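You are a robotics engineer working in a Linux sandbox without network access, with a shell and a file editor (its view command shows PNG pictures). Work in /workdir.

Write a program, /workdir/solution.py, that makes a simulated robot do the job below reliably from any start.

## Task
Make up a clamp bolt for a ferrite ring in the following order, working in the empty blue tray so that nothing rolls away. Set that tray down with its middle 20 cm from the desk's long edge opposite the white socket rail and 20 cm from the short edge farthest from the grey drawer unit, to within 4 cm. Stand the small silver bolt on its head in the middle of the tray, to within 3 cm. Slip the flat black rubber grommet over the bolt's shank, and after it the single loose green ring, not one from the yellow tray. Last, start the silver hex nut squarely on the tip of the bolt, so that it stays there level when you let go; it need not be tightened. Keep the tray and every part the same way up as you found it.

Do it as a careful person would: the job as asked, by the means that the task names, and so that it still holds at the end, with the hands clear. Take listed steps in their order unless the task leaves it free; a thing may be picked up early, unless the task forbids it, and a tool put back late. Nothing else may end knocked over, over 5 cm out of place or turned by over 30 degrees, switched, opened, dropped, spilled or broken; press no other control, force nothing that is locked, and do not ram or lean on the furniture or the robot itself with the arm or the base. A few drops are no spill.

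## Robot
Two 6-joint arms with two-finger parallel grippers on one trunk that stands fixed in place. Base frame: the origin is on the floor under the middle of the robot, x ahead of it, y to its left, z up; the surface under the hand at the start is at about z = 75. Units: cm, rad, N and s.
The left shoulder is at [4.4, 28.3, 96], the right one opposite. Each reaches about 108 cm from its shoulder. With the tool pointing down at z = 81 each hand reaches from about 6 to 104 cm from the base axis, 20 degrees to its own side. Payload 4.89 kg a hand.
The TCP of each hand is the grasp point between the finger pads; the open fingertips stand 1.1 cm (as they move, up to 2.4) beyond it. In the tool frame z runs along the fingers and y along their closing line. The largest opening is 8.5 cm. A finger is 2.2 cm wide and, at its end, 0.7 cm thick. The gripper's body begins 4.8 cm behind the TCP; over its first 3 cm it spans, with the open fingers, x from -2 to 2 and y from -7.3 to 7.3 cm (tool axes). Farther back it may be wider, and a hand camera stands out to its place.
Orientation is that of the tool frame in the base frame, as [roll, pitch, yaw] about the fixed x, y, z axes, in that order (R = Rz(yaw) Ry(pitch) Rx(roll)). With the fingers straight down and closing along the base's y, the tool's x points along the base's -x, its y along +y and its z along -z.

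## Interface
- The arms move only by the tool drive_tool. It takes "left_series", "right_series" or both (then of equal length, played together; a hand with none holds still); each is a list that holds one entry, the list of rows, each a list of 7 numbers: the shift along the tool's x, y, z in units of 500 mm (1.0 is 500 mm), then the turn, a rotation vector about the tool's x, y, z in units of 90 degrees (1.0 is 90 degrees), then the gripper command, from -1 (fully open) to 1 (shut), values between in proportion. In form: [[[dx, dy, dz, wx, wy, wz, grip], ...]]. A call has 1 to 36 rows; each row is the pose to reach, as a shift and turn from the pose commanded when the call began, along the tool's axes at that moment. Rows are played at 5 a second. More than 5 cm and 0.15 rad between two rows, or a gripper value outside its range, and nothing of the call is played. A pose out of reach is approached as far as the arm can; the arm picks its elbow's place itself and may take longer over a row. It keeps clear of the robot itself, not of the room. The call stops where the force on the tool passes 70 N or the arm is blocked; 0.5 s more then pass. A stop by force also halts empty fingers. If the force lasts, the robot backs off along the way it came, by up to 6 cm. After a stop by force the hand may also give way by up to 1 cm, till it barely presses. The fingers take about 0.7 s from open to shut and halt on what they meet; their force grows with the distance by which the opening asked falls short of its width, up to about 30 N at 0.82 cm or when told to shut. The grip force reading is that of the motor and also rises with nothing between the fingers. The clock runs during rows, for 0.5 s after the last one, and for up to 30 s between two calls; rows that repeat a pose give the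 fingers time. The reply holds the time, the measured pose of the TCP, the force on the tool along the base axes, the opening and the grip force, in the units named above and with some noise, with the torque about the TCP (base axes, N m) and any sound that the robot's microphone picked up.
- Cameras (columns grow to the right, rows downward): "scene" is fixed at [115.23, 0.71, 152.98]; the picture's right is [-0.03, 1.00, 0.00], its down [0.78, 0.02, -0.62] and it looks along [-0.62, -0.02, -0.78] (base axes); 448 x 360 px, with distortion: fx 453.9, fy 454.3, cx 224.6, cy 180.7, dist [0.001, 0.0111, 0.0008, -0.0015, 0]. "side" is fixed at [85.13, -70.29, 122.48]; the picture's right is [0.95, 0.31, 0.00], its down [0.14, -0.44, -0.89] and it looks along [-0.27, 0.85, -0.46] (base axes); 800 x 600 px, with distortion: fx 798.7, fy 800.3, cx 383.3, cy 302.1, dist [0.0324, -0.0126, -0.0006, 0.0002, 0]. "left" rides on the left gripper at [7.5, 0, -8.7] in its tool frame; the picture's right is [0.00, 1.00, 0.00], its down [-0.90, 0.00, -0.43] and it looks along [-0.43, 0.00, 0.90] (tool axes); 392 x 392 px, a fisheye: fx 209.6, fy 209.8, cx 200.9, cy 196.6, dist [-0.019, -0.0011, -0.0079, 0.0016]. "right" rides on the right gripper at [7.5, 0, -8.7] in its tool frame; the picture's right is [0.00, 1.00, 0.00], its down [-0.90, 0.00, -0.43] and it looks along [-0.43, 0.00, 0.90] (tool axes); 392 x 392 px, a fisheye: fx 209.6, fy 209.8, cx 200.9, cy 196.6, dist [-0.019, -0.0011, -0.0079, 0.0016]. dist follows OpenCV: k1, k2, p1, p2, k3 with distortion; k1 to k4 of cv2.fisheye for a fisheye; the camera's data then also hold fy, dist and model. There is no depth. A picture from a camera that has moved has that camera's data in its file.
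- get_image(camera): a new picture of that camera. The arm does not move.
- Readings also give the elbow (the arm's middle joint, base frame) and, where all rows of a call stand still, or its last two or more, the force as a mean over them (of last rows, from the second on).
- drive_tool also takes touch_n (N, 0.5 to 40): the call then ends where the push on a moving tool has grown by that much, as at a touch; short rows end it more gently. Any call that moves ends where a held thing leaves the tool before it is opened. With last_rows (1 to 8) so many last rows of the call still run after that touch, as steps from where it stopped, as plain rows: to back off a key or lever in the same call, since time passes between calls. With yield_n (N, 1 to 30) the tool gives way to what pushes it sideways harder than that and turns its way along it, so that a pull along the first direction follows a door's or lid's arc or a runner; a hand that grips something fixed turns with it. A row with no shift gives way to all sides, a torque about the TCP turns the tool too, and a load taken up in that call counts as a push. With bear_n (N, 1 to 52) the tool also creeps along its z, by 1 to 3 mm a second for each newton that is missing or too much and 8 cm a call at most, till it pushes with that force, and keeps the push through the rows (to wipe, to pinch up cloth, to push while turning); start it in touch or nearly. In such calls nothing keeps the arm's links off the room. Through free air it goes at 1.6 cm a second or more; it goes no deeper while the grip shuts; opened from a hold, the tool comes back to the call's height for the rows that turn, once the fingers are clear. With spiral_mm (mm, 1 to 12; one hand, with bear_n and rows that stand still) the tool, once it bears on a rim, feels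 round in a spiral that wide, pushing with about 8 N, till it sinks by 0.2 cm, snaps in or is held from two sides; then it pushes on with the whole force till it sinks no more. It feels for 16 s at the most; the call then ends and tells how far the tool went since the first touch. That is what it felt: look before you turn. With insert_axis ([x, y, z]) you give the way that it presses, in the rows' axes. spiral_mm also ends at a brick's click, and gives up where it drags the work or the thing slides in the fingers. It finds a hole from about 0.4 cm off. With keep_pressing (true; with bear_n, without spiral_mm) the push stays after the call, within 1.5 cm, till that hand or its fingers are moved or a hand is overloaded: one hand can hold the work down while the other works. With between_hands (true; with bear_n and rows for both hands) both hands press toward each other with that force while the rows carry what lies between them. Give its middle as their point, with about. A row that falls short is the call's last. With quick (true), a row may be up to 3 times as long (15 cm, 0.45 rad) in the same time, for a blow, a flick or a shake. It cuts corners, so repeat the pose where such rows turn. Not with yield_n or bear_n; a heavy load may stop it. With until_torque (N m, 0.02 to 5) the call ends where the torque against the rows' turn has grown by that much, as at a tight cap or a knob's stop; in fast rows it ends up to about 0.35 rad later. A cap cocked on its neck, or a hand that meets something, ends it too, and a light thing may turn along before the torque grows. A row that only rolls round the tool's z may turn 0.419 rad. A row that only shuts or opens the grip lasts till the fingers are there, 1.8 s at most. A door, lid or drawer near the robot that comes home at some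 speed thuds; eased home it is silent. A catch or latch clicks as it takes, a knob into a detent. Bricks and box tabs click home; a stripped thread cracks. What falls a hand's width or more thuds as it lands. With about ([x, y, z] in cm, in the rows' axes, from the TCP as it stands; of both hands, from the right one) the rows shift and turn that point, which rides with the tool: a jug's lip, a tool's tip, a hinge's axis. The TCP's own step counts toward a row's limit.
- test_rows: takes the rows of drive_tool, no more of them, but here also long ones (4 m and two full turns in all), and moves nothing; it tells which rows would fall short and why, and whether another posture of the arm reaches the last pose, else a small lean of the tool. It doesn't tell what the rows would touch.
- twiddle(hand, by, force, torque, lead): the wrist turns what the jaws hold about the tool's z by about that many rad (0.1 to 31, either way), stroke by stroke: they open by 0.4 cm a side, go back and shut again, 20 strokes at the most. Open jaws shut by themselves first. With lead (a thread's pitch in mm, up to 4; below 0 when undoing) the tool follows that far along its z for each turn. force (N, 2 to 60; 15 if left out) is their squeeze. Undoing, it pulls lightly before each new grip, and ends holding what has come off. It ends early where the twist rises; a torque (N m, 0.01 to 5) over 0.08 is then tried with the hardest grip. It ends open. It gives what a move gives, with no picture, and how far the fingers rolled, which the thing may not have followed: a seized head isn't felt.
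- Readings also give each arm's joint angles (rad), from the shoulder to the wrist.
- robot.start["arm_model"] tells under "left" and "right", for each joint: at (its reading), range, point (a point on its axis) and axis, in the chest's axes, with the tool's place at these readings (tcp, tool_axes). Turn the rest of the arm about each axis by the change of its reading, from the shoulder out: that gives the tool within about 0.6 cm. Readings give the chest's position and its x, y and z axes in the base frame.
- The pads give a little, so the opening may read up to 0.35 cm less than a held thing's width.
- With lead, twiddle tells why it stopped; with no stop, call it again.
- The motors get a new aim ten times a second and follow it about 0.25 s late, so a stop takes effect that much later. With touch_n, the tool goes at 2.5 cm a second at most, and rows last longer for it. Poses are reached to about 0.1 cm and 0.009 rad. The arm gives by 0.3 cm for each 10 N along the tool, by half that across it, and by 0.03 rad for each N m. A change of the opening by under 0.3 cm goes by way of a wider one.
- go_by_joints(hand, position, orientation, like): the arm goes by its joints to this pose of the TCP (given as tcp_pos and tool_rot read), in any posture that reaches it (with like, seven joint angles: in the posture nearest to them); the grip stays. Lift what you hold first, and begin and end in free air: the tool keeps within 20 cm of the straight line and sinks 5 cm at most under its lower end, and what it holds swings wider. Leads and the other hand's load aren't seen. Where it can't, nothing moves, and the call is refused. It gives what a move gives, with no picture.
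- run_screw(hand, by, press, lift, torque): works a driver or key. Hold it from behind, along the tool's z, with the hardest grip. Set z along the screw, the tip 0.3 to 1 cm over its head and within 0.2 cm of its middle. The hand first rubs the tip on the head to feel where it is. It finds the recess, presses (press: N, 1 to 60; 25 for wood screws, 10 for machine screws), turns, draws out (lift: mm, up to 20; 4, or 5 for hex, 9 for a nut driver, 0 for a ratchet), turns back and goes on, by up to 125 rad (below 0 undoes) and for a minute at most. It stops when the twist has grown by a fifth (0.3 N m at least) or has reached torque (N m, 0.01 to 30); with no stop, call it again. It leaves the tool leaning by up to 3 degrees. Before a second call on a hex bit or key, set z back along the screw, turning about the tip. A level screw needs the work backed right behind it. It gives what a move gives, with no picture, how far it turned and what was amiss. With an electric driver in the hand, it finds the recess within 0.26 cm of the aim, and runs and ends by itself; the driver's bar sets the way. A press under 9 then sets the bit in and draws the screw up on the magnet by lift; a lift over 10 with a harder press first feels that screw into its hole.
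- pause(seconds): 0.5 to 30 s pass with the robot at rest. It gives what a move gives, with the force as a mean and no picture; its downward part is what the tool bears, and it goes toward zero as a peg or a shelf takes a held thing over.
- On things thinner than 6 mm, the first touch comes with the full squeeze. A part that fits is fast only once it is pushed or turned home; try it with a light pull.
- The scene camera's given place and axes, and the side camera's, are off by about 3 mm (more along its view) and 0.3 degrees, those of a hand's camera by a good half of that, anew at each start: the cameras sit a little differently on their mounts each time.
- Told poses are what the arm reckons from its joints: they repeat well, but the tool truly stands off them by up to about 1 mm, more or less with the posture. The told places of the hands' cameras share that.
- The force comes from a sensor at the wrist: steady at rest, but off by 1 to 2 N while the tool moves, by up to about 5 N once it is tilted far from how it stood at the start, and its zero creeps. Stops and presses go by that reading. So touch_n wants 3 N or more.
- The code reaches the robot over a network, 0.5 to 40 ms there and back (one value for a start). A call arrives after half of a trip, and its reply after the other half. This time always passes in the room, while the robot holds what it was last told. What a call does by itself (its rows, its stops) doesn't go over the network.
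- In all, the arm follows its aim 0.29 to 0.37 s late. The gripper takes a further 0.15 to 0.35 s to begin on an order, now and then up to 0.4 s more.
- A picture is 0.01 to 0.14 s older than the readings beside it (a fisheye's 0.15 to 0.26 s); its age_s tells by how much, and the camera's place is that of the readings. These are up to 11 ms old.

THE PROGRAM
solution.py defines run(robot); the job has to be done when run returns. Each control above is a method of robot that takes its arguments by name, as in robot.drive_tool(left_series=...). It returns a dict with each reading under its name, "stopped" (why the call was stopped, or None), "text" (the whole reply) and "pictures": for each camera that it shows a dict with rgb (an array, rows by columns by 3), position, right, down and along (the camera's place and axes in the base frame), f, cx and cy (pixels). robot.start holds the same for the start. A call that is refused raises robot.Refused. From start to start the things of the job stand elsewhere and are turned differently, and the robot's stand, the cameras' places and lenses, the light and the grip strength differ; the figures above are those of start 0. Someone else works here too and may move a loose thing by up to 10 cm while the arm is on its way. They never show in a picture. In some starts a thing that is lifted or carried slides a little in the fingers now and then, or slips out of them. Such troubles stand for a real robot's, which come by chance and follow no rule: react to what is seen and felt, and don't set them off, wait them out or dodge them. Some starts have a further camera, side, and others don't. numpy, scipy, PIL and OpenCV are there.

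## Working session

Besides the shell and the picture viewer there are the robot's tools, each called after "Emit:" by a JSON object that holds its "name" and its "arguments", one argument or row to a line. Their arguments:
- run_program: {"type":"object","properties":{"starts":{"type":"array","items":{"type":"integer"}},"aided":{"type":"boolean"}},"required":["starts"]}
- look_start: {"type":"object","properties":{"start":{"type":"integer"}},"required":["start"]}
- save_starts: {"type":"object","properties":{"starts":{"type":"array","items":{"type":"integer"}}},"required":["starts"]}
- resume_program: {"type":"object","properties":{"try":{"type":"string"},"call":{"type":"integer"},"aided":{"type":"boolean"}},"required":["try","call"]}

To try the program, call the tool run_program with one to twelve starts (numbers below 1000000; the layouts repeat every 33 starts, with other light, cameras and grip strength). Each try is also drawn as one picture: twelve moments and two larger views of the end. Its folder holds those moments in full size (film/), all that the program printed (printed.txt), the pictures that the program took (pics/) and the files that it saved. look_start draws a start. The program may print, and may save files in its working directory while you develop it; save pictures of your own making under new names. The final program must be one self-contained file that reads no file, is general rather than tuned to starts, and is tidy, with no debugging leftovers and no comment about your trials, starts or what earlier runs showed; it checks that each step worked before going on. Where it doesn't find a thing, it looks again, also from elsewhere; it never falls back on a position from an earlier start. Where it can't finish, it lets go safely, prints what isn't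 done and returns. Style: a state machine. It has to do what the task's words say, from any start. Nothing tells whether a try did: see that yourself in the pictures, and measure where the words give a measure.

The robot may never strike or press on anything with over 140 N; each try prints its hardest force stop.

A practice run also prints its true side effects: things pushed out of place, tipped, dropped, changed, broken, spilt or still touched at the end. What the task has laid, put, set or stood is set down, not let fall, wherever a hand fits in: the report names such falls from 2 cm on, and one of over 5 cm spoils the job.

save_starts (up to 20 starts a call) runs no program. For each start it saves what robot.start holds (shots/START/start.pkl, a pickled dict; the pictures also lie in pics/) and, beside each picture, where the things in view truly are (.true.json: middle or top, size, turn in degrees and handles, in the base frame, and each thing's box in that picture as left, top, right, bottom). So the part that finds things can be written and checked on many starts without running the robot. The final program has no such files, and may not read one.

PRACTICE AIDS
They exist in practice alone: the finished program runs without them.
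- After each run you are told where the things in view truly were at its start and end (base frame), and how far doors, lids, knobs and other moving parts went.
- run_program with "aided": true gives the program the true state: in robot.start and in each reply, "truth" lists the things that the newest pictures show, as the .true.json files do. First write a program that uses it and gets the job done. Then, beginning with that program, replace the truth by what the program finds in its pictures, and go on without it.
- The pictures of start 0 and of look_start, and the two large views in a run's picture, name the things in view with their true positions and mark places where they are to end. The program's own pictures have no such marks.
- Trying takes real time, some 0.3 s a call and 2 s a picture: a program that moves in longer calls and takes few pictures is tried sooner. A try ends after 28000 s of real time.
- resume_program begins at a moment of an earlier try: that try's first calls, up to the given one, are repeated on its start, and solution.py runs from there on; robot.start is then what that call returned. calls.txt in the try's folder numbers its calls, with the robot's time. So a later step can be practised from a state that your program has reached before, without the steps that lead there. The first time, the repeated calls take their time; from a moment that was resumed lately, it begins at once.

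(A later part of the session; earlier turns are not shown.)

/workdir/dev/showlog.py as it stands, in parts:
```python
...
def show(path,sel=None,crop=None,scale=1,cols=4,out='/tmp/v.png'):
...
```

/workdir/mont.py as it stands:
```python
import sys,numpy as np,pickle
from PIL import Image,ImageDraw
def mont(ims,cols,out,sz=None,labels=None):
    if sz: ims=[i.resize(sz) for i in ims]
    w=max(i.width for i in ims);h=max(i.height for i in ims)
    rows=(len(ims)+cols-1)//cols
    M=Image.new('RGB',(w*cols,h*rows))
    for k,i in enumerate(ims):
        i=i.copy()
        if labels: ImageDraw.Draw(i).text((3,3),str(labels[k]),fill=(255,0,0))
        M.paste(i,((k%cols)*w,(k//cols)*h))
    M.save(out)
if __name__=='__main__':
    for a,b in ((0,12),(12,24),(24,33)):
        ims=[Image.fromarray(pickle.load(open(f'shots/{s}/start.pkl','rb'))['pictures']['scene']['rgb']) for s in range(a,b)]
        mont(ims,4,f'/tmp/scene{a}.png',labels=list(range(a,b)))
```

View /tmp/v2.png

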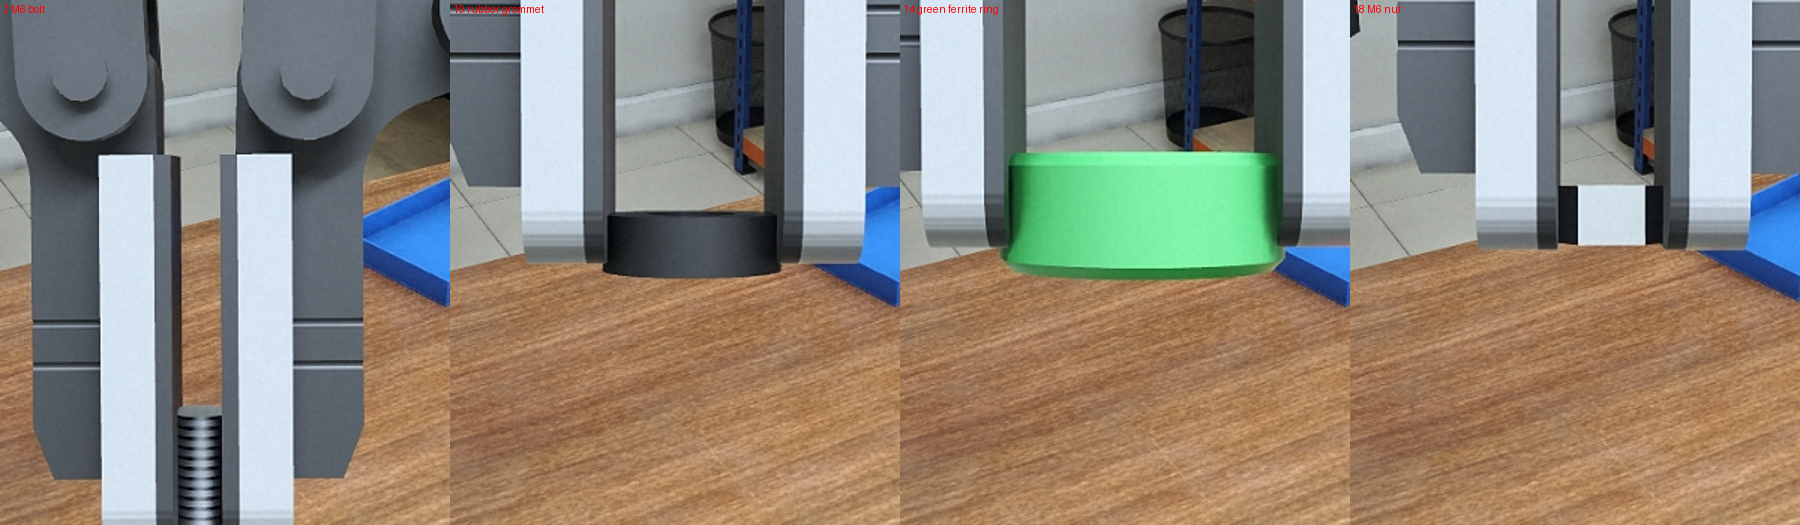

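```bash
cd /workdir; cat > dev/fit0.py <<'E'
import numpy as np, cv2
from scipy.optimize import least_squares
class View:
    def __init__(s,pic):
        s.rgb=pic['rgb']; s.c=np.array(pic['position'],float)
        M=np.array([pic['right'],pic['down'],pic['along']],float); u,_,vt=np.linalg.svd(M); s.M=u@vt
        s.f=np.array([pic['f'],pic.get('fy',pic['f'])]); s.pp=np.array([pic['cx'],pic['cy']]); s.k=np.array(pic.get('dist',np.zeros(5)),float); s.fish=pic.get('model')=='fisheye'
    def project(s,P):
        q=(np.asarray(P,float)-s.c)@s.M.T
        r=np.hypot(q[...,0],q[...,1])+1e-9; th=np.arctan2(r,q[...,2]); k=s.k; t=th*th
        d=th*(1+t*(k[0]+t*(k[1]+t*(k[2]+t*k[3]))))
        return q[...,:2]*(d/r)[...,None]*s.f+s.pp
    def rays(s,uv):
        m=(np.asarray(uv,float)-s.pp)/s.f; d=np.hypot(m[...,0],m[...,1])+1e-9; th=d.copy(); k=s.k
        for _ in range(6):
            t=th*th; th=d/(1+t*(k[0]+t*(k[1]+t*(k[2]+t*k[3]))))
        return np.concatenate([m*(np.sin(th)/d)[...,None],np.cos(th)[...,None]],-1)@s.M
def sd(shape,X,Y,yaw):
    if shape=='o': return np.hypot(X,Y)
    return np.max([np.abs(X*np.cos(yaw+a)+Y*np.sin(yaw+a)) for a in (np.pi/6,np.pi/2,5*np.pi/6)],0)
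def render(view,S,solids,px):
    # solids: (shape,x,y,yaw,r,hole,z0,z1)
    ev=[]
    for i,(sh,x,y,yaw,r,hole,z0,z1) in enumerate(solids):
        n=int(np.ceil((z1-z0)/0.17))
        for k,z in enumerate(np.linspace(z1,z0,n+1)): ev.append((-z,i,k))
    ev.sort()
    cov=np.zeros(S.shape[:2]); B={}
    for nz,i,k in ev:
        sh,x,y,yaw,r,hole,z0,z1=solids[i]; h=-nz-view.c[2]
        X=view.c[0]+S[...,0]*h-x; Y=view.c[1]+S[...,1]*h-y
        o=np.clip((r-sd(sh,X,Y,yaw))/px+.5,0,1)
        if hole: 
            rr=np.hypot(X,Y); o=o*np.clip((rr-hole)/px+.5,0,1)
        new=np.maximum(o-cov,0); cov+=new
        if k==0: B[i,0]=new
        elif hole:
            inner=rr<(r+hole)/2
            B[i,1]=B.get((i,1),0)+new*~inner; B[i,2]=B.get((i,2),0)+new*inner
        else: B[i,1]=B.get((i,1),0)+new
    return B,cov
def fit(view,model,p0,free,gamma=2.2,margin=3,ss=2,dbg=False):
    p0=np.array(p0,float)
    sol=model(p0)
    pts=np.array([[x+a*r*1.16,y+b*r*1.16,z] for sh,x,y,yaw,r,hole,z0,z1 in sol for a in(-1,1) for b in (-1,1) for z in (z0,z1)])
    uv=view.project(pts); lo=np.floor(uv.min(0)).astype(int)-margin-3; hi=np.ceil(uv.max(0)).astype(int)+margin+4
    I=(view.rgb[lo[1]:hi[1],lo[0]:hi[0]]/255.)**gamma
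    H,W=I.shape[:2]
    U,V=np.meshgrid(lo[0]+(np.arange(W*ss)+.5)/ss-.5,lo[1]+(np.arange(H*ss)+.5)/ss-.5)
    D=view.rays(np.stack([U,V],-1)); S=D[...,:2]/D[...,2:]
    px=np.linalg.norm(pts.mean(0)-view.c)/view.f[0]/ss*1.2
    def down(a,sig): return cv2.resize(cv2.GaussianBlur(a,(0,0),sig*ss),(W,H),interpolation=cv2.INTER_AREA)
    B,cov=render(view,S,sol,px)
    wt=cv2.GaussianBlur(cv2.dilate(down(cov,.3),cv2.getStructuringElement(cv2.MORPH_ELLIPSE,(2*margin+1,)*2)),(0,0),1)
    m=wt>0.05
    u,v=np.meshgrid(np.linspace(-1,1,W),np.linspace(-1,1,H))
    w=wt[m][:,None]/(cv2.GaussianBlur(I.mean(2),(0,0),1.5)[m][:,None]+0.02)**(1-1/gamma)
    def res(q,full=False):
        p=p0.copy(); p[free]=q[:-1]; sig=abs(q[-1])+1e-3
        B,cov=render(view,S,model(p),px)
        cols=[]; 
        for key,b in B.items():
            b=down(b,sig); cols+=[b]
            cols+=[b*u]
            if key[1]==0: cols+=[b*v]
        g=1-down(cov,sig); cols+=[g,g*u,g*v,g*u*u,g*v*v,g*u*v]
        for sh,x,y,yaw,r,hole,z0,z1 in model(p):
            if hole:
                h=z0-view.c[2]; cols+=[down((1-cov)*(np.hypot(view.c[0]+S[...,0]*h-x,view.c[1]+S[...,1]*h-y)<(r+hole)/2),sig)]
        A=np.stack([c[m] for c in cols],1)*w
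        c=np.linalg.solve(A.T@A+1e-4*np.eye(A.shape[1]),A.T@(I[m]*w))
        if full: return p,np.stack(cols,-1)@c
        return (A@c-I[m]*w).ravel()
    r=least_squares(res,np.r_[p0[free],1.0],diff_step=None,x_scale=0.1,max_nfev=25,method='trf',jac=lambda q:np.stack([(res(q+0.004*e)-res(q-0.004*e))/0.008 for e in np.eye(len(q))],1))
    p,Im=res(r.x,True)
    out=dict(p=p,sig=r.x[-1],rms=np.sqrt(np.mean(r.fun**2)))
    if dbg: out['img']=(np.clip(np.hstack([I,Im*m[...,None]]),0,1)**(1/gamma)*255).astype(np.uint8)
    return out
MODELS=dict(
 bolt=lambda p:[('h',p[0],p[1],p[3],p[4],0,p[2],p[2]+0.4),('o',p[0],p[1],0,p[5],0,p[2]+0.4,p[2]+2.0)],
 grommet=lambda p:[('o',p[0],p[1],0,p[4],p[5],p[2],p[2]+0.5)],
 ring=lambda p:[('o',p[0],p[1],0,p[4],p[5],p[2],p[2]+1.0)],
 nut=lambda p:[('h',p[0],p[1],p[3],p[4],p[5],p[2],p[2]+0.5)],
 spacer=lambda p:[('h',p[0],p[1],p[3],p[4],p[5],p[2],p[2]+1.0)])
DIM=dict(bolt=(.5,.3),grommet=(.8,.4),ring=(1.18,.68),nut=(.5,.25),spacer=(.4,.2))
E
cat > /tmp/t.py <<'E'
import sys; sys.path.insert(0,'/workdir')
from dev.fit0 import *
import pickle,time
from PIL import Image
from mont import mont
np.set_printoptions(precision=3,suppress=True)
N=dict(bolt='M6 bolt',grommet='rubber grommet',ring='green ferrite ring',nut='M6 nut',spacer='brass spacer')
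L4=pickle.load(open('runs/004_start0/log.pkl','rb')); L5=pickle.load(open('runs/005_start0/log.pkl','rb')); L6=pickle.load(open('runs/006_start0/log.pkl','rb'))
jobs=[(L4[3],'grommet'),(L4[4],'ring'),(L4[5],'bolt'),(L4[6],'spacer'),(L4[7],'nut'),(L5[3],'bolt'),(L5[11],'bolt'),(L5[27],'ring'),(L5[37],'nut'),(L5[39],'nut'),(L5[40],'nut'),(L6[6],'grommet')]
ims=[]
for e,k in jobs:
    t=[t for t in e['rep']['truth'] if t['name']==N[k]][0]
    for gamma in (1,2.2):
        p=[t['centre'][0],t['centre'][1],t['foot_top_z'][0],np.radians(t['yaw']),*DIM[k]]
        t0=time.time()
        v=View(e['pic'])
        o=fit(v,MODELS[k],p,[0,1],gamma); o=fit(v,MODELS[k],o['p'],[0,1,4,5]+([3] if k in('bolt','nut','spacer') else []),gamma,dbg=True)
        print(e['tag'],gamma,o['p']-np.r_[p[:4],0,0],'sig %.2f rms %.4f t %.2f'%(o['sig'],o['rms'],time.time()-t0))
    ims.append(Image.fromarray(o['img']).resize((o['img'].shape[1]*4,o['img'].shape[0]*4),Image.NEAREST))
mont(ims,4,'/tmp/v.png')
E
python3 /tmp/t.py
```

```text
grommet 1 [-0.192 -0.165  0.     0.     0.764  0.38 ] sig 0.89 rms 0.0162 t 0.27
grommet 2.2 [-0.192 -0.167  0.     0.     0.795  0.309] sig 0.93 rms 0.0358 t 0.21
ring 1 [-0.248 -0.167  0.     0.     1.141  0.731] sig 1.29 rms 0.0307 t 1.31
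ring 2.2 [-0.224 -0.181  0.     0.     1.124  0.749] sig 1.15 rms 0.0749 t 0.51
bolt 1 [-0.229 -0.083  0.     0.605  0.21   0.244] sig 2.03 rms 0.0546 t 0.54
bolt 2.2 [-0.323 -0.201  0.    -0.482  0.496  0.292] sig 0.98 rms 0.0494 t 0.36
spacer 1 [-0.321 -0.205  0.     0.497  0.376  0.264] sig 1.75 rms 0.0381 t 0.51
spacer 2.2 [ 0.304 -0.127  0.     0.595  0.455  0.114] sig 0.47 rms 0.1236 t 0.69
nut 1 [-0.015 -0.162  0.    -0.513  0.558  0.157] sig 1.82 rms 0.0327 t 0.34
nut 2.2 [-0.11  -0.157  0.    -0.408  0.412  0.323] sig 2.51 rms 0.0585 t 0.21
M6 bolt pre 1 [-0.326 -0.209  0.     0.489  0.514  0.289] sig 1.02 rms 0.0292 t 0.95
M6 bolt pre 2.2 [-0.314 -0.206  0.     0.474  0.504  0.301] sig 0.87 rms 0.0577 t 0.37
M6 bolt after 1 [-0.239 -0.174  0.     0.536  0.512  0.306] sig 1.16 rms 0.0270 t 0.46
M6 bolt after 2.2 [-0.234 -0.169  0.    -0.494  0.498  0.31 ] sig 1.02 rms 0.0501 t 0.35
green ferrite ring pre 1 [-0.235 -0.175  0.     0.     1.143  0.735] sig 1.36 rms 0.0418 t 0.47
green ferrite ring pre 2.2 [-0.212 -0.187  0.     0.     1.12   0.759] sig 1.10 rms 0.0885 t 0.61
M6 nut pre 1 [-0.097 -0.163  0.    -0.535  0.63   0.265] sig 1.75 rms 0.0441 t 0.33
M6 nut pre 2.2 [-0.088 -0.165  0.    -0.063  0.493  0.336] sig 2.26 rms 0.0820 t 0.38
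M6 nut lifted 1 [-0.022 -0.184  0.    -0.323  0.478  0.247] sig 1.26 rms 0.0539 t 0.29
M6 nut lifted 2.2 [-0.027 -0.183  0.    -0.44   0.43   0.287] sig 1.21 rms 0.1185 t 0.28
M6 nut over 1 [ 0.011 -0.18   0.    -0.357  0.525  0.223] sig 1.88 rms 0.0461 t 0.38
M6 nut over 2.2 [ 0.024 -0.187  0.    -0.448  0.407  0.357] sig 1.68 rms 0.0927 t 0.26
rubber grommet g1.4 1 [-0.231 -0.16   0.     0.     0.758  0.405] sig 0.81 rms 0.0452 t 0.44
rubber grommet g1.4 2.2 [-0.415 -0.07   0.     0.     1.046  0.213] sig 1.90 rms 0.0775 t 0.47
```

View /tmp/v.png

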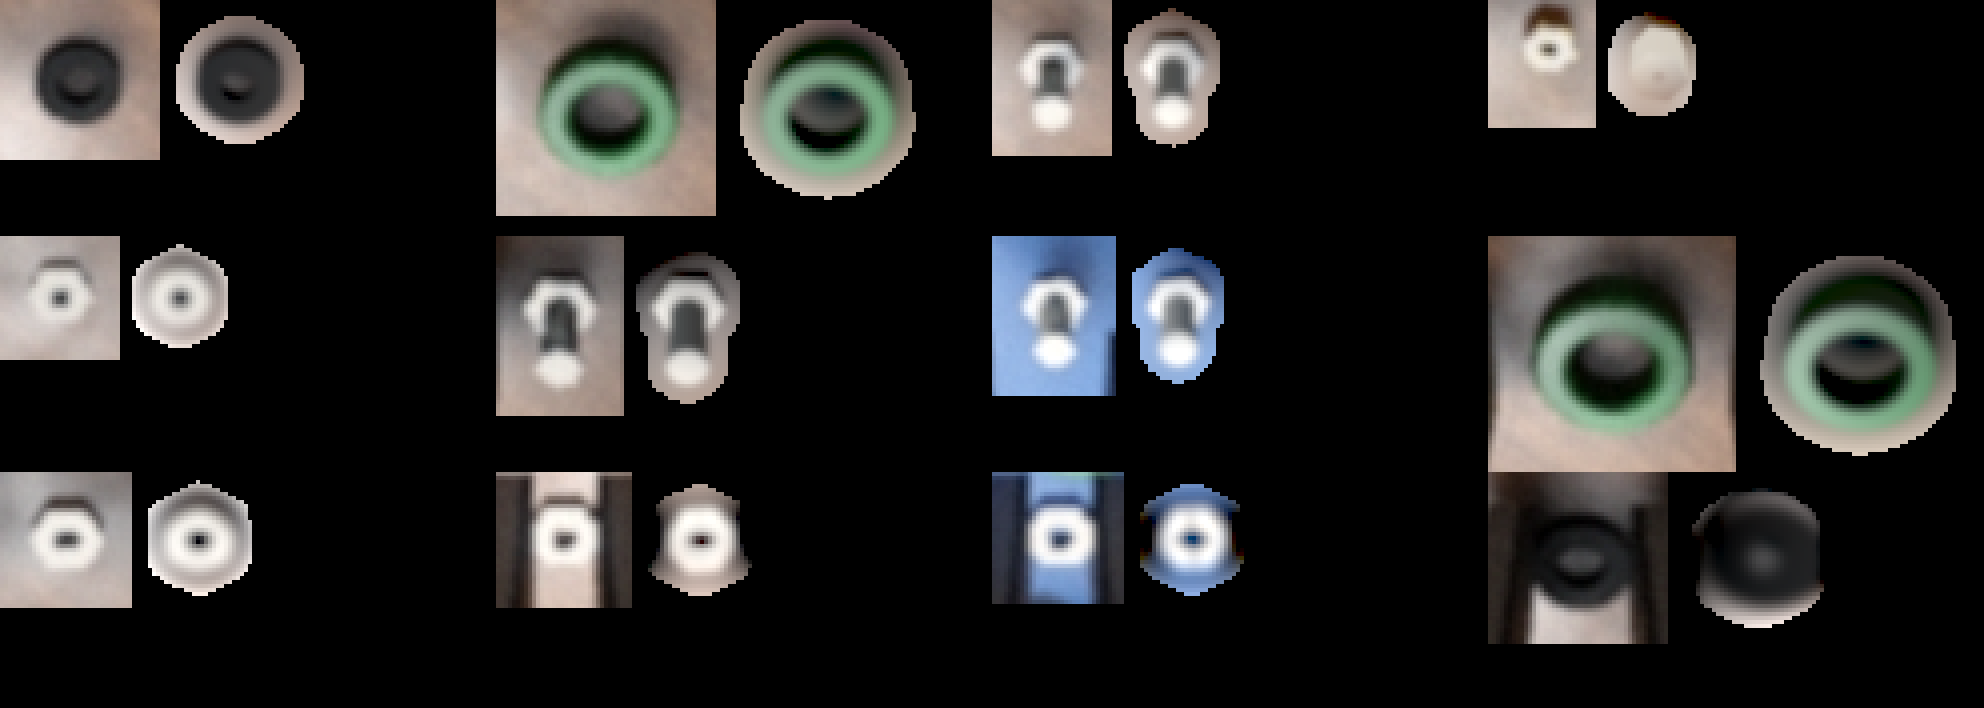

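```bash
cd /workdir; python3 -c "
from dev.showlog import *
L=pickle.load(open('runs/006_start0/log.pkl','rb'))
sel=[i for i,e in enumerate(L) if e['cam']=='side']
ims=[]
for i in sel[2:]:
    e=L[i];p=e['pic'];r=e['rep']
    from scipy.spatial.transform import Rotation as Rot
    R=Rot.from_euler('xyz',r['right_tool_rot']).as_matrix(); q=np.array(r['right_tcp_pos'])+R[:,2]*2.2-p['position']
    u=p['cx']+p['f']*(q@p['right'])/(q@p['along']); v=p['cy']+p['f']*(q@p['down'])/(q@p['along']); s=p['f']/(q@p['along'])
    print(e['tag'],u,v,s)
    a=Image.fromarray((255*(p['rgb']/255.)**0.6).astype(np.uint8)).transform((450,450),Image.EXTENT,(u-1.5*s,v-1.5*s,u+1.5*s,v+1.5*s),Image.BICUBIC)
    ims.append(a)
mont(ims,3,'/tmp/v.png')
"
```

```text
Traceback (most recent call last):
  File "<string>", line 9, in <module>
    R=Rot.from_euler('xyz',r['right_tool_rot']).as_matrix(); q=np.array(r['right_tcp_pos'])+R[:,2]*2.2-p['position']
                           ~^^^^^^^^^^^^^^^^^^
KeyError: 'right_tool_rot'
```

View /tmp/v.png

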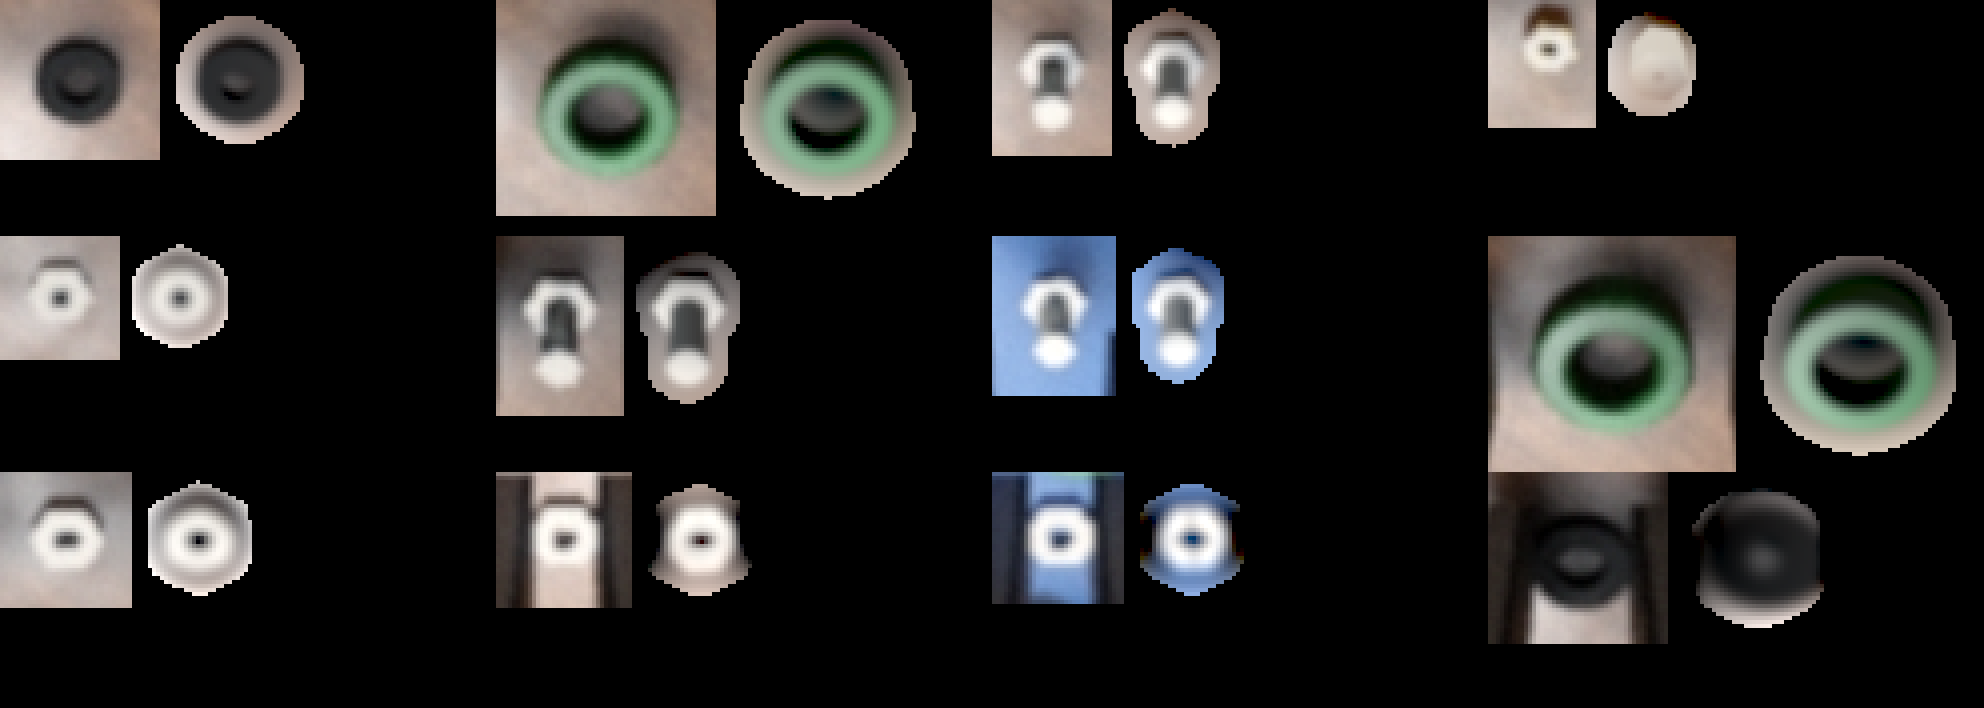

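```bash
cd /workdir; python3 -c "
from dev.showlog import *
from dev.base import down
L=pickle.load(open('runs/006_start0/log.pkl','rb'))
print(L[10]['rep'].keys(), L[10]['rep']['text'])
sel=[i for i,e in enumerate(L) if e['cam']=='side']
ims=[]
P=[[81.78,-60.14,119.33],[79.57,-53.69,113.47],[81.77,-60.16,119.48],[79.6,-53.54,113.57],[81.92,-59.99,119.38],[79.69,-53.32,113.47]]
for k,i in enumerate(sel[2:]):
    e=L[i];p=e['pic']
    R=down(np.arctan2(p['along'][1],p['along'][0])-np.pi,(0.45,-0.5)[k%2]); q=np.array(P[k])+R[:,2]*2.2-p['position']
    u=p['cx']+p['f']*(q@p['right'])/(q@p['along']); v=p['cy']+p['f']*(q@p['down'])/(q@p['along']); s=p['f']/(q@p['along'])
    print(e['tag'],u,v,s)
    a=Image.fromarray((255*(p['rgb']/255.)**0.6).astype(np.uint8)).transform((400,400),Image.EXTENT,(u-2*s,v-2*s,u+2*s,v+2*s),Image.BICUBIC)
    ims.append(a)
mont(ims[::2]+ims[1::2],3,'/tmp/v3.png')
"
```

```text
dict_keys(['stopped', 'text', 'taken', 'truth']) taken
rubber grommet 377.81589099124886 310.0850127136026 72.60866052718521
rubber grommet 375.8439160540717 348.01752363988356 37.13506567328189
green ferrite ring 376.62919299627896 300.9221525587552 73.15950845556304
green ferrite ring 378.6285278539135 342.30942633592315 37.00942824758199
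M6 nut 390.7866554895997 303.53127667102825 72.17631384697532
M6 nut 384.28652318339425 342.1369944429151 36.65715349120707
```

View /tmp/v3.png

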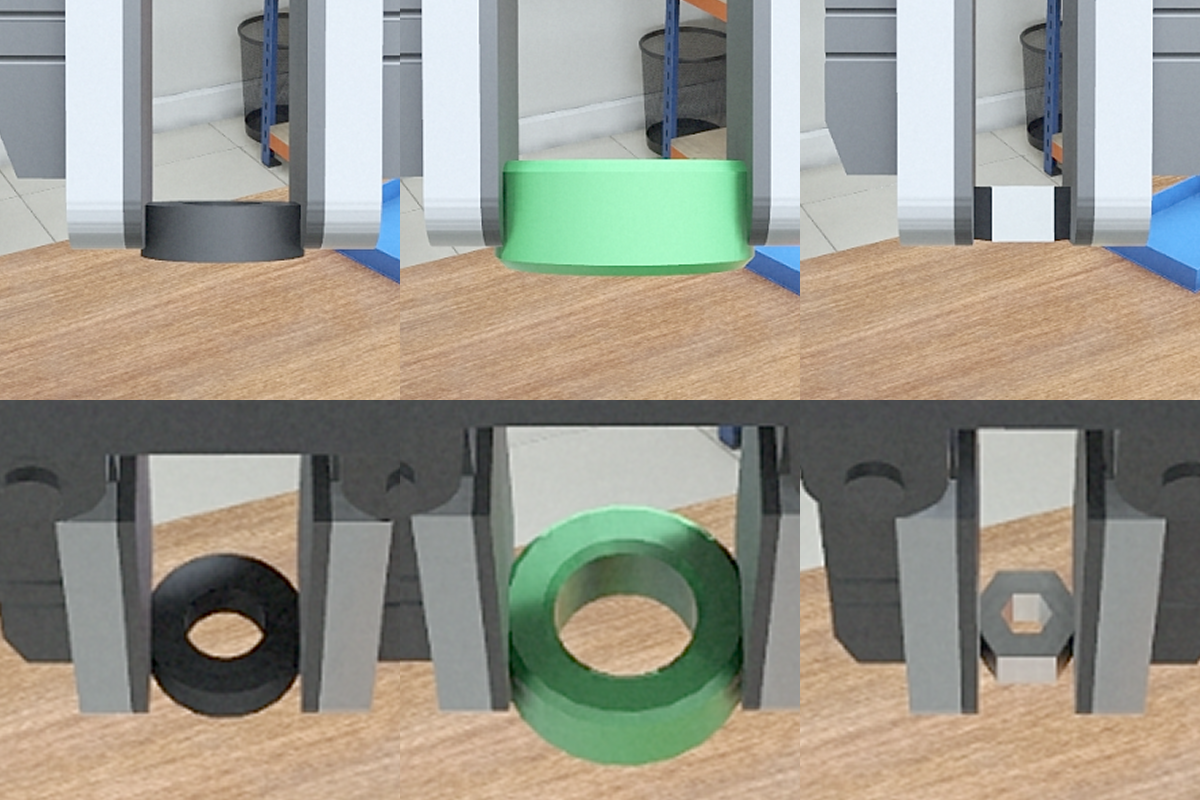

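```bash
cd /workdir; cat > dev/arm0.py <<'E'
import numpy as np, cv2, pickle, time
from scipy.spatial.transform import Rotation
UP=np.array([0.,0.,1.])
CAMERA=np.array([7.5,0,-8.7])
def wrap(a,period=2*np.pi): return (a+period/2)%period-period/2
def tool_axes(heading,tilt):
    return Rotation.from_euler('yz',[-tilt,heading]).as_matrix()@np.diag([-1.,1.,-1.])
class Arm:
    def __init__(s,robot,name):
        s.robot=robot; s.name=name; s.grip=-1.
        m=robot.start['arm_model'][name]; pt=np.array(m['point'])+robot.start['chest position']; tcp=np.array(m['tcp'])+robot.start['chest position']
        s.base=pt[0]; s.side=np.sign(s.base[1]); n=np.array(m['axis'][1])
        s.upper=np.linalg.norm(np.cross(pt[3]-pt[1],n)); s.fore=np.linalg.norm(np.cross(pt[4]-pt[3],n))
        a5=np.array(m['axis'][5]); z=np.array(m['tool_axes'])[2] if False else np.array(m['axis'][6])
        s.offset=(pt[5]-pt[0])@n; s.link=abs((pt[6]-pt[5])@a5); s.hand=abs((tcp-pt[5])@z)
        s.read(robot.start)
    def read(s,rep):
        s.rep=rep
        s.pos=np.array(rep[s.name+'_tcp_pos'],float); s.axes=Rotation.from_euler('xyz',rep[s.name+'_tool_rot']).as_matrix()
        s.width=rep[s.name+'_width']
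        h=np.arctan2(-s.axes[0,1],s.axes[1,1]); s.tilt=np.arctan2(-s.axes[2,0],-s.axes[2,2])
        b=s.joints(s.pos,s.axes)[0]; s.heading=b+wrap(h-b)
    def joints(s,pos,axes):
        w=pos-s.hand*axes[:,2]-s.base; r=np.hypot(*w[:2])
        b=np.arctan2(w[1],w[0])-np.arcsin(np.clip(s.offset/r,-1,1))
        n=np.array([-np.sin(b),np.cos(b),0]); a=np.cross(axes[:,2],n); a/=np.linalg.norm(a)
        d=np.linalg.norm(w-s.link*a-s.offset*n)
        return b,d/(s.upper+s.fore),np.arctan2(axes[:,1]@a,-axes[:,0]@a)
    def reaches(s,pos,heading,tilt):
        b,d,roll=s.joints(np.array(pos,float),tool_axes(heading,tilt))
        return .3<d<.975 and abs(roll)<2.85
    def move(s,pos=None,heading=None,tilt=None,width=None,step=4.5,hold=1,**kw):
        pos=s.pos if pos is None else np.array(pos,float); tilt=s.tilt if tilt is None else tilt
        heading=s.heading if heading is None else heading
        b=s.joints(pos,tool_axes(heading,tilt))[0]; heading=b+wrap(heading-b)
        if width is not None: s.grip=float(np.clip(1-2*width/8.5,-1,1))
        n=int(max(1,np.ceil(np.linalg.norm(pos-s.pos)/step),np.ceil(np.hypot(heading-s.heading,tilt-s.tilt)/.14)))
        if n>34:
            s.move((pos+s.pos)/2,(heading+s.heading)/2,(tilt+s.tilt)/2,step=step,hold=0); return s.move(pos,heading,tilt,step=step,hold=hold,**kw)
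        rows=[]
        for k in np.minimum(np.arange(1,n+1+hold)/n,1):
            R=tool_axes(s.heading+k*(heading-s.heading),s.tilt+k*(tilt-s.tilt))
            rows.append([*(s.axes.T@(pos-s.pos)*k/50),*(Rotation.from_matrix(s.axes.T@R).as_rotvec()/(np.pi/2)),s.grip])
        rep=s.robot.drive_tool(**{s.name+'_series':[np.array(rows).tolist()]},**kw); s.read(rep)
        e=np.linalg.norm(s.pos-pos)
        if e>0.3 or rep['stopped']: print('MOVE',s.name,np.round(pos,1),round(heading,2),round(tilt,2),'err',round(e,2),rep['text'].split('chest axes')[1][60:])
        return e
LOG=[]
def snap(robot,cam,tag,arm=None):
    rep=robot.get_image(camera=cam)
    LOG.append(dict(tag=tag,cam=cam,pic=rep['pictures'][cam],truth=rep.get('truth'),arm=None if arm is None else dict(pos=arm.pos,axes=arm.axes,width=arm.width,heading=arm.heading,tilt=arm.tilt)))
    return rep
def dump(name='log.pkl'): pickle.dump(LOG,open(name,'wb'))
def view_pose(arm,P,dist,lean0=0.45):
    P=np.array(P,float); b=arm.joints(P+2*UP,tool_axes(0,0))[0]
    for lean in np.arange(lean0,1.1,.05):
        t=max(0,lean-.5); R=tool_axes(b,t)
        cam=P+dist*np.array([-np.sin(lean)*np.cos(b),-np.sin(lean)*np.sin(b),np.cos(lean)])
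        pos=cam-R@CAMERA
        if arm.reaches(pos,b,t): return pos,b,t
E
cat > dev/e4.py <<'E'
NM=('blue board tray','M6 bolt','rubber grommet','green ferrite ring','M6 nut','brass spacer')
def run(robot):
    L=Arm(robot,'left'); R=Arm(robot,'right')
    print(L.upper,L.fore,L.offset,L.link,L.hand,R.offset,L.joints(L.pos,L.axes),robot.start['left_joint angles'])
    T={}
    def upd(tr):
        for t in tr:
            if t['name'] in NM and 'centre' in t: T[t['name']]=t
    upd(robot.start['truth'])
    for c,p in robot.start['pictures'].items(): LOG.append(dict(tag='start',cam=c,pic=p,truth=robot.start['truth'],arm=None))
    park={'left':[45,50,98],'right':[45,-55,98]}
    for A,B,pts in ((R,L,[(50,-8),(68,-25),(72,0),(88,-25),(98,-8)]),(L,R,[(100,30),(92,10),(78,25)])):
        B.move(park[B.name],0,0)
        for p in pts:
            A.move(*view_pose(A,[*p,75],29,0.15)); upd(snap(robot,A.name,'survey',A)['truth'])
    for A,B in ((L,R),(R,L)):
        B.move(B.pos+UP*10); B.move(park[B.name],0,0)
        for nm,t in list(T.items()):
            c=t['centre']
            if (c[1]>0)!=(A is L): continue
            vp=view_pose(A,[c[0],c[1],75],24 if 'tray' in nm else 17,0.35)
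            if vp is None: print('no view',nm,c); continue
            A.move(*vp); snap(robot,A.name,'close '+nm,A)
    dump()
E
cat dev/arm0.py dev/e4.py > solution.py
```

```text
(no output)
```

Emit:
{"name": "run_program", "arguments": {
  "starts": [17,26],
  "aided": true
}}

```text
start 17: the program ran to its end; ended at 46 s after 34 calls; force stops 0; side effects: none; picture: runs/007_start17/film.png
truly, at the start (base frame, cm): blue board tray middle [105.9, 30.3, 76.1], turned 41.0 degrees; desk top top [127.3, 21.2, 75.0], turned -135.0 degrees; M6 bolt middle [105.6, -9.3, 76.0], turned -50.0 degrees; blue board tray top [105.9, 30.3, 75.2], turned 41.0 degrees; rubber grommet middle [84.3, 14.8, 75.2], turned -17.0 degrees; green ferrite ring middle [89.6, 1.2, 75.5], turned -73.0 degrees; M6 nut middle [75.4, -35.1, 75.2], turned -16.0 degrees
truly, at the end (base frame, cm): blue board tray middle [105.9, 30.3, 76.1], turned 41.0 degrees; desk top top [127.3, 21.2, 75.0], turned -135.0 degrees; M6 bolt middle [105.6, -9.3, 76.0], turned -50.0 degrees; blue board tray top [105.9, 30.3, 75.2], turned 41.0 degrees; rubber grommet middle [84.3, 14.8, 75.2], turned -17.0 degrees; green ferrite ring middle [89.6, 1.2, 75.5], turned -73.0 degrees; M6 nut middle [75.4, -35.1, 75.2], turned -16.0 degrees; brass spacer middle [102.6, -7.8, 75.5], turned -135.0 degrees; supply lead plug middle [105.0, 3.1, 75.3], turned -135.0 degrees; driver power lead middle [107.0, -23.3, 75.2]; number 4 gate lead middle [107.0, -23.5, 75.2]; number 2 gate lead middle [107.8, -24.2, 75.3]; number 3 gate lead middle [108.5, -24.2, 75.3]; number 1 gate lead middle [109.0, -24.1, 75.2]; red supply lead middle [117.4, -2.0, 75.2]; red plug middle [112.7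, -22.5, 75.3], turned 77.0 degrees
truly, parts that move: pulse rate knob turns from 0 (shut) to 270 (open) degrees: 0 at the start, 0 to 0 on the way, 0 at the end
42.50130775151058 39.19887651471236 -13.402499999999998 9.999396000000003 24.211413000000004 13.399964000000002 (np.float64(-0.06603074340106097), np.float64(0.5762247017207666), np.float64(-0.06543796123839624)) [0.066, 0.113, 0.0, 1.915, 2.03, 1.571, 0.065]

start 26: the program ran to its end; ended at 47 s after 34 calls; force stops 0; side effects: none; picture: runs/007_start26/film.png
truly, at the start (base frame, cm): blue board tray middle [63.5, 12.2, 76.1], turned 46.0 degrees; desk top top [116.7, 17.7, 75.0], turned -135.0 degrees; M6 bolt middle [76.3, 3.6, 76.0], turned -128.0 degrees; blue board tray top [63.5, 12.2, 75.2], turned 46.0 degrees; rubber grommet middle [89.2, 1.5, 75.2], turned -102.0 degrees; green ferrite ring middle [86.3, -16.7, 75.5], turned -3.0 degrees; M6 nut middle [84.2, -34.6, 75.2], turned -95.0 degrees; green plug middle [80.0, -38.9, 75.3], turned -98.0 degrees; transformer wire middle [82.1, -43.1, 75.3]; transformer wire middle [82.3, -43.0, 75.3]; gate transformer board middle [80.3, -47.9, 76.4], turned 40.0 degrees; driver dust cap middle [84.7, -40.8, 75.8], turned -43.0 degrees; driver board middle [87.3, -38.5, 76.0], turned 47.0 degrees; power bridge board middle [91.9, -44.1, 77.8], turned 45.0 degrees; 4A gate lead plug middle [91.6, -35.3, 75.3], turned -155.0 degrees; red pulse box middle [86.0, -52.7, 76.1], turned 45.0 degrees
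truly, at the end (base frame, cm): blue board tray middle [63.5, 12.2, 76.1], turned 46.0 degrees; desk top top [116.7, 17.7, 75.0], turned -135.0 degrees; M6 bolt middle [76.3, 3.6, 76.0], turned -128.0 degrees; blue board tray top [63.5, 12.2, 75.2], turned 46.0 degrees; rubber grommet middle [89.2, 1.5, 75.2], turned -102.0 degrees; green ferrite ring middle [86.3, -16.7, 75.5], turned -3.0 degrees; M6 nut middle [84.2, -34.6, 75.2], turned -95.0 degrees; brass spacer middle [84.2, -9.1, 75.5], turned -135.0 degrees; supply lead plug middle [94.4, -0.4, 75.3], turned -135.0 degrees; driver power lead middle [96.4, -26.8, 75.2]; red supply lead middle [106.8, -5.5, 75.2]; number 4 gate lead middle [96.4, -27.1, 75.2]; black supply lead middle [106.7, -4.6, 75.2]; number 2 gate lead middle [97.2, -27.7, 75.3]; number 3 gate lead middle [97.9, -27.7, 75.3]; number 1 gate lead middle [98.4, -27.6, 75.2]
truly, parts that move: bench supply voltage knob turns from 0 (shut) to 270 (open) degrees: 0 at the start, 0 to 0 on the way, 0 at the end; bench supply current limit knob turns from 0 (shut) to 270 (open) degrees: 135 at the start, 135 to 135 on the way, 135 at the end; bench supply power button slides from 0 (shut) to 2 (open) mm: -0 at the start, -0 to -0 on the way, -0 at the end
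42.50170988885477 39.19433348878013 -13.398256000000003 10.003808999999997 24.201967000000007 13.395118 (np.float64(-0.05702959198901744), np.float64(0.6663391933525676), np.float64(-0.057436948464081115)) [0.058, 0.239, 0.0, 1.684, 1.922, 1.571, 0.058]
MOVE left [45. 50. 98.] 0.0 0 err 0.41
```

```bash
cd /workdir; python3 -c "
from dev.showlog import *
show('runs/007_start17/log.pkl',range(4,19),cols=5,scale=0.9)
"
```

```text
(no output)
```

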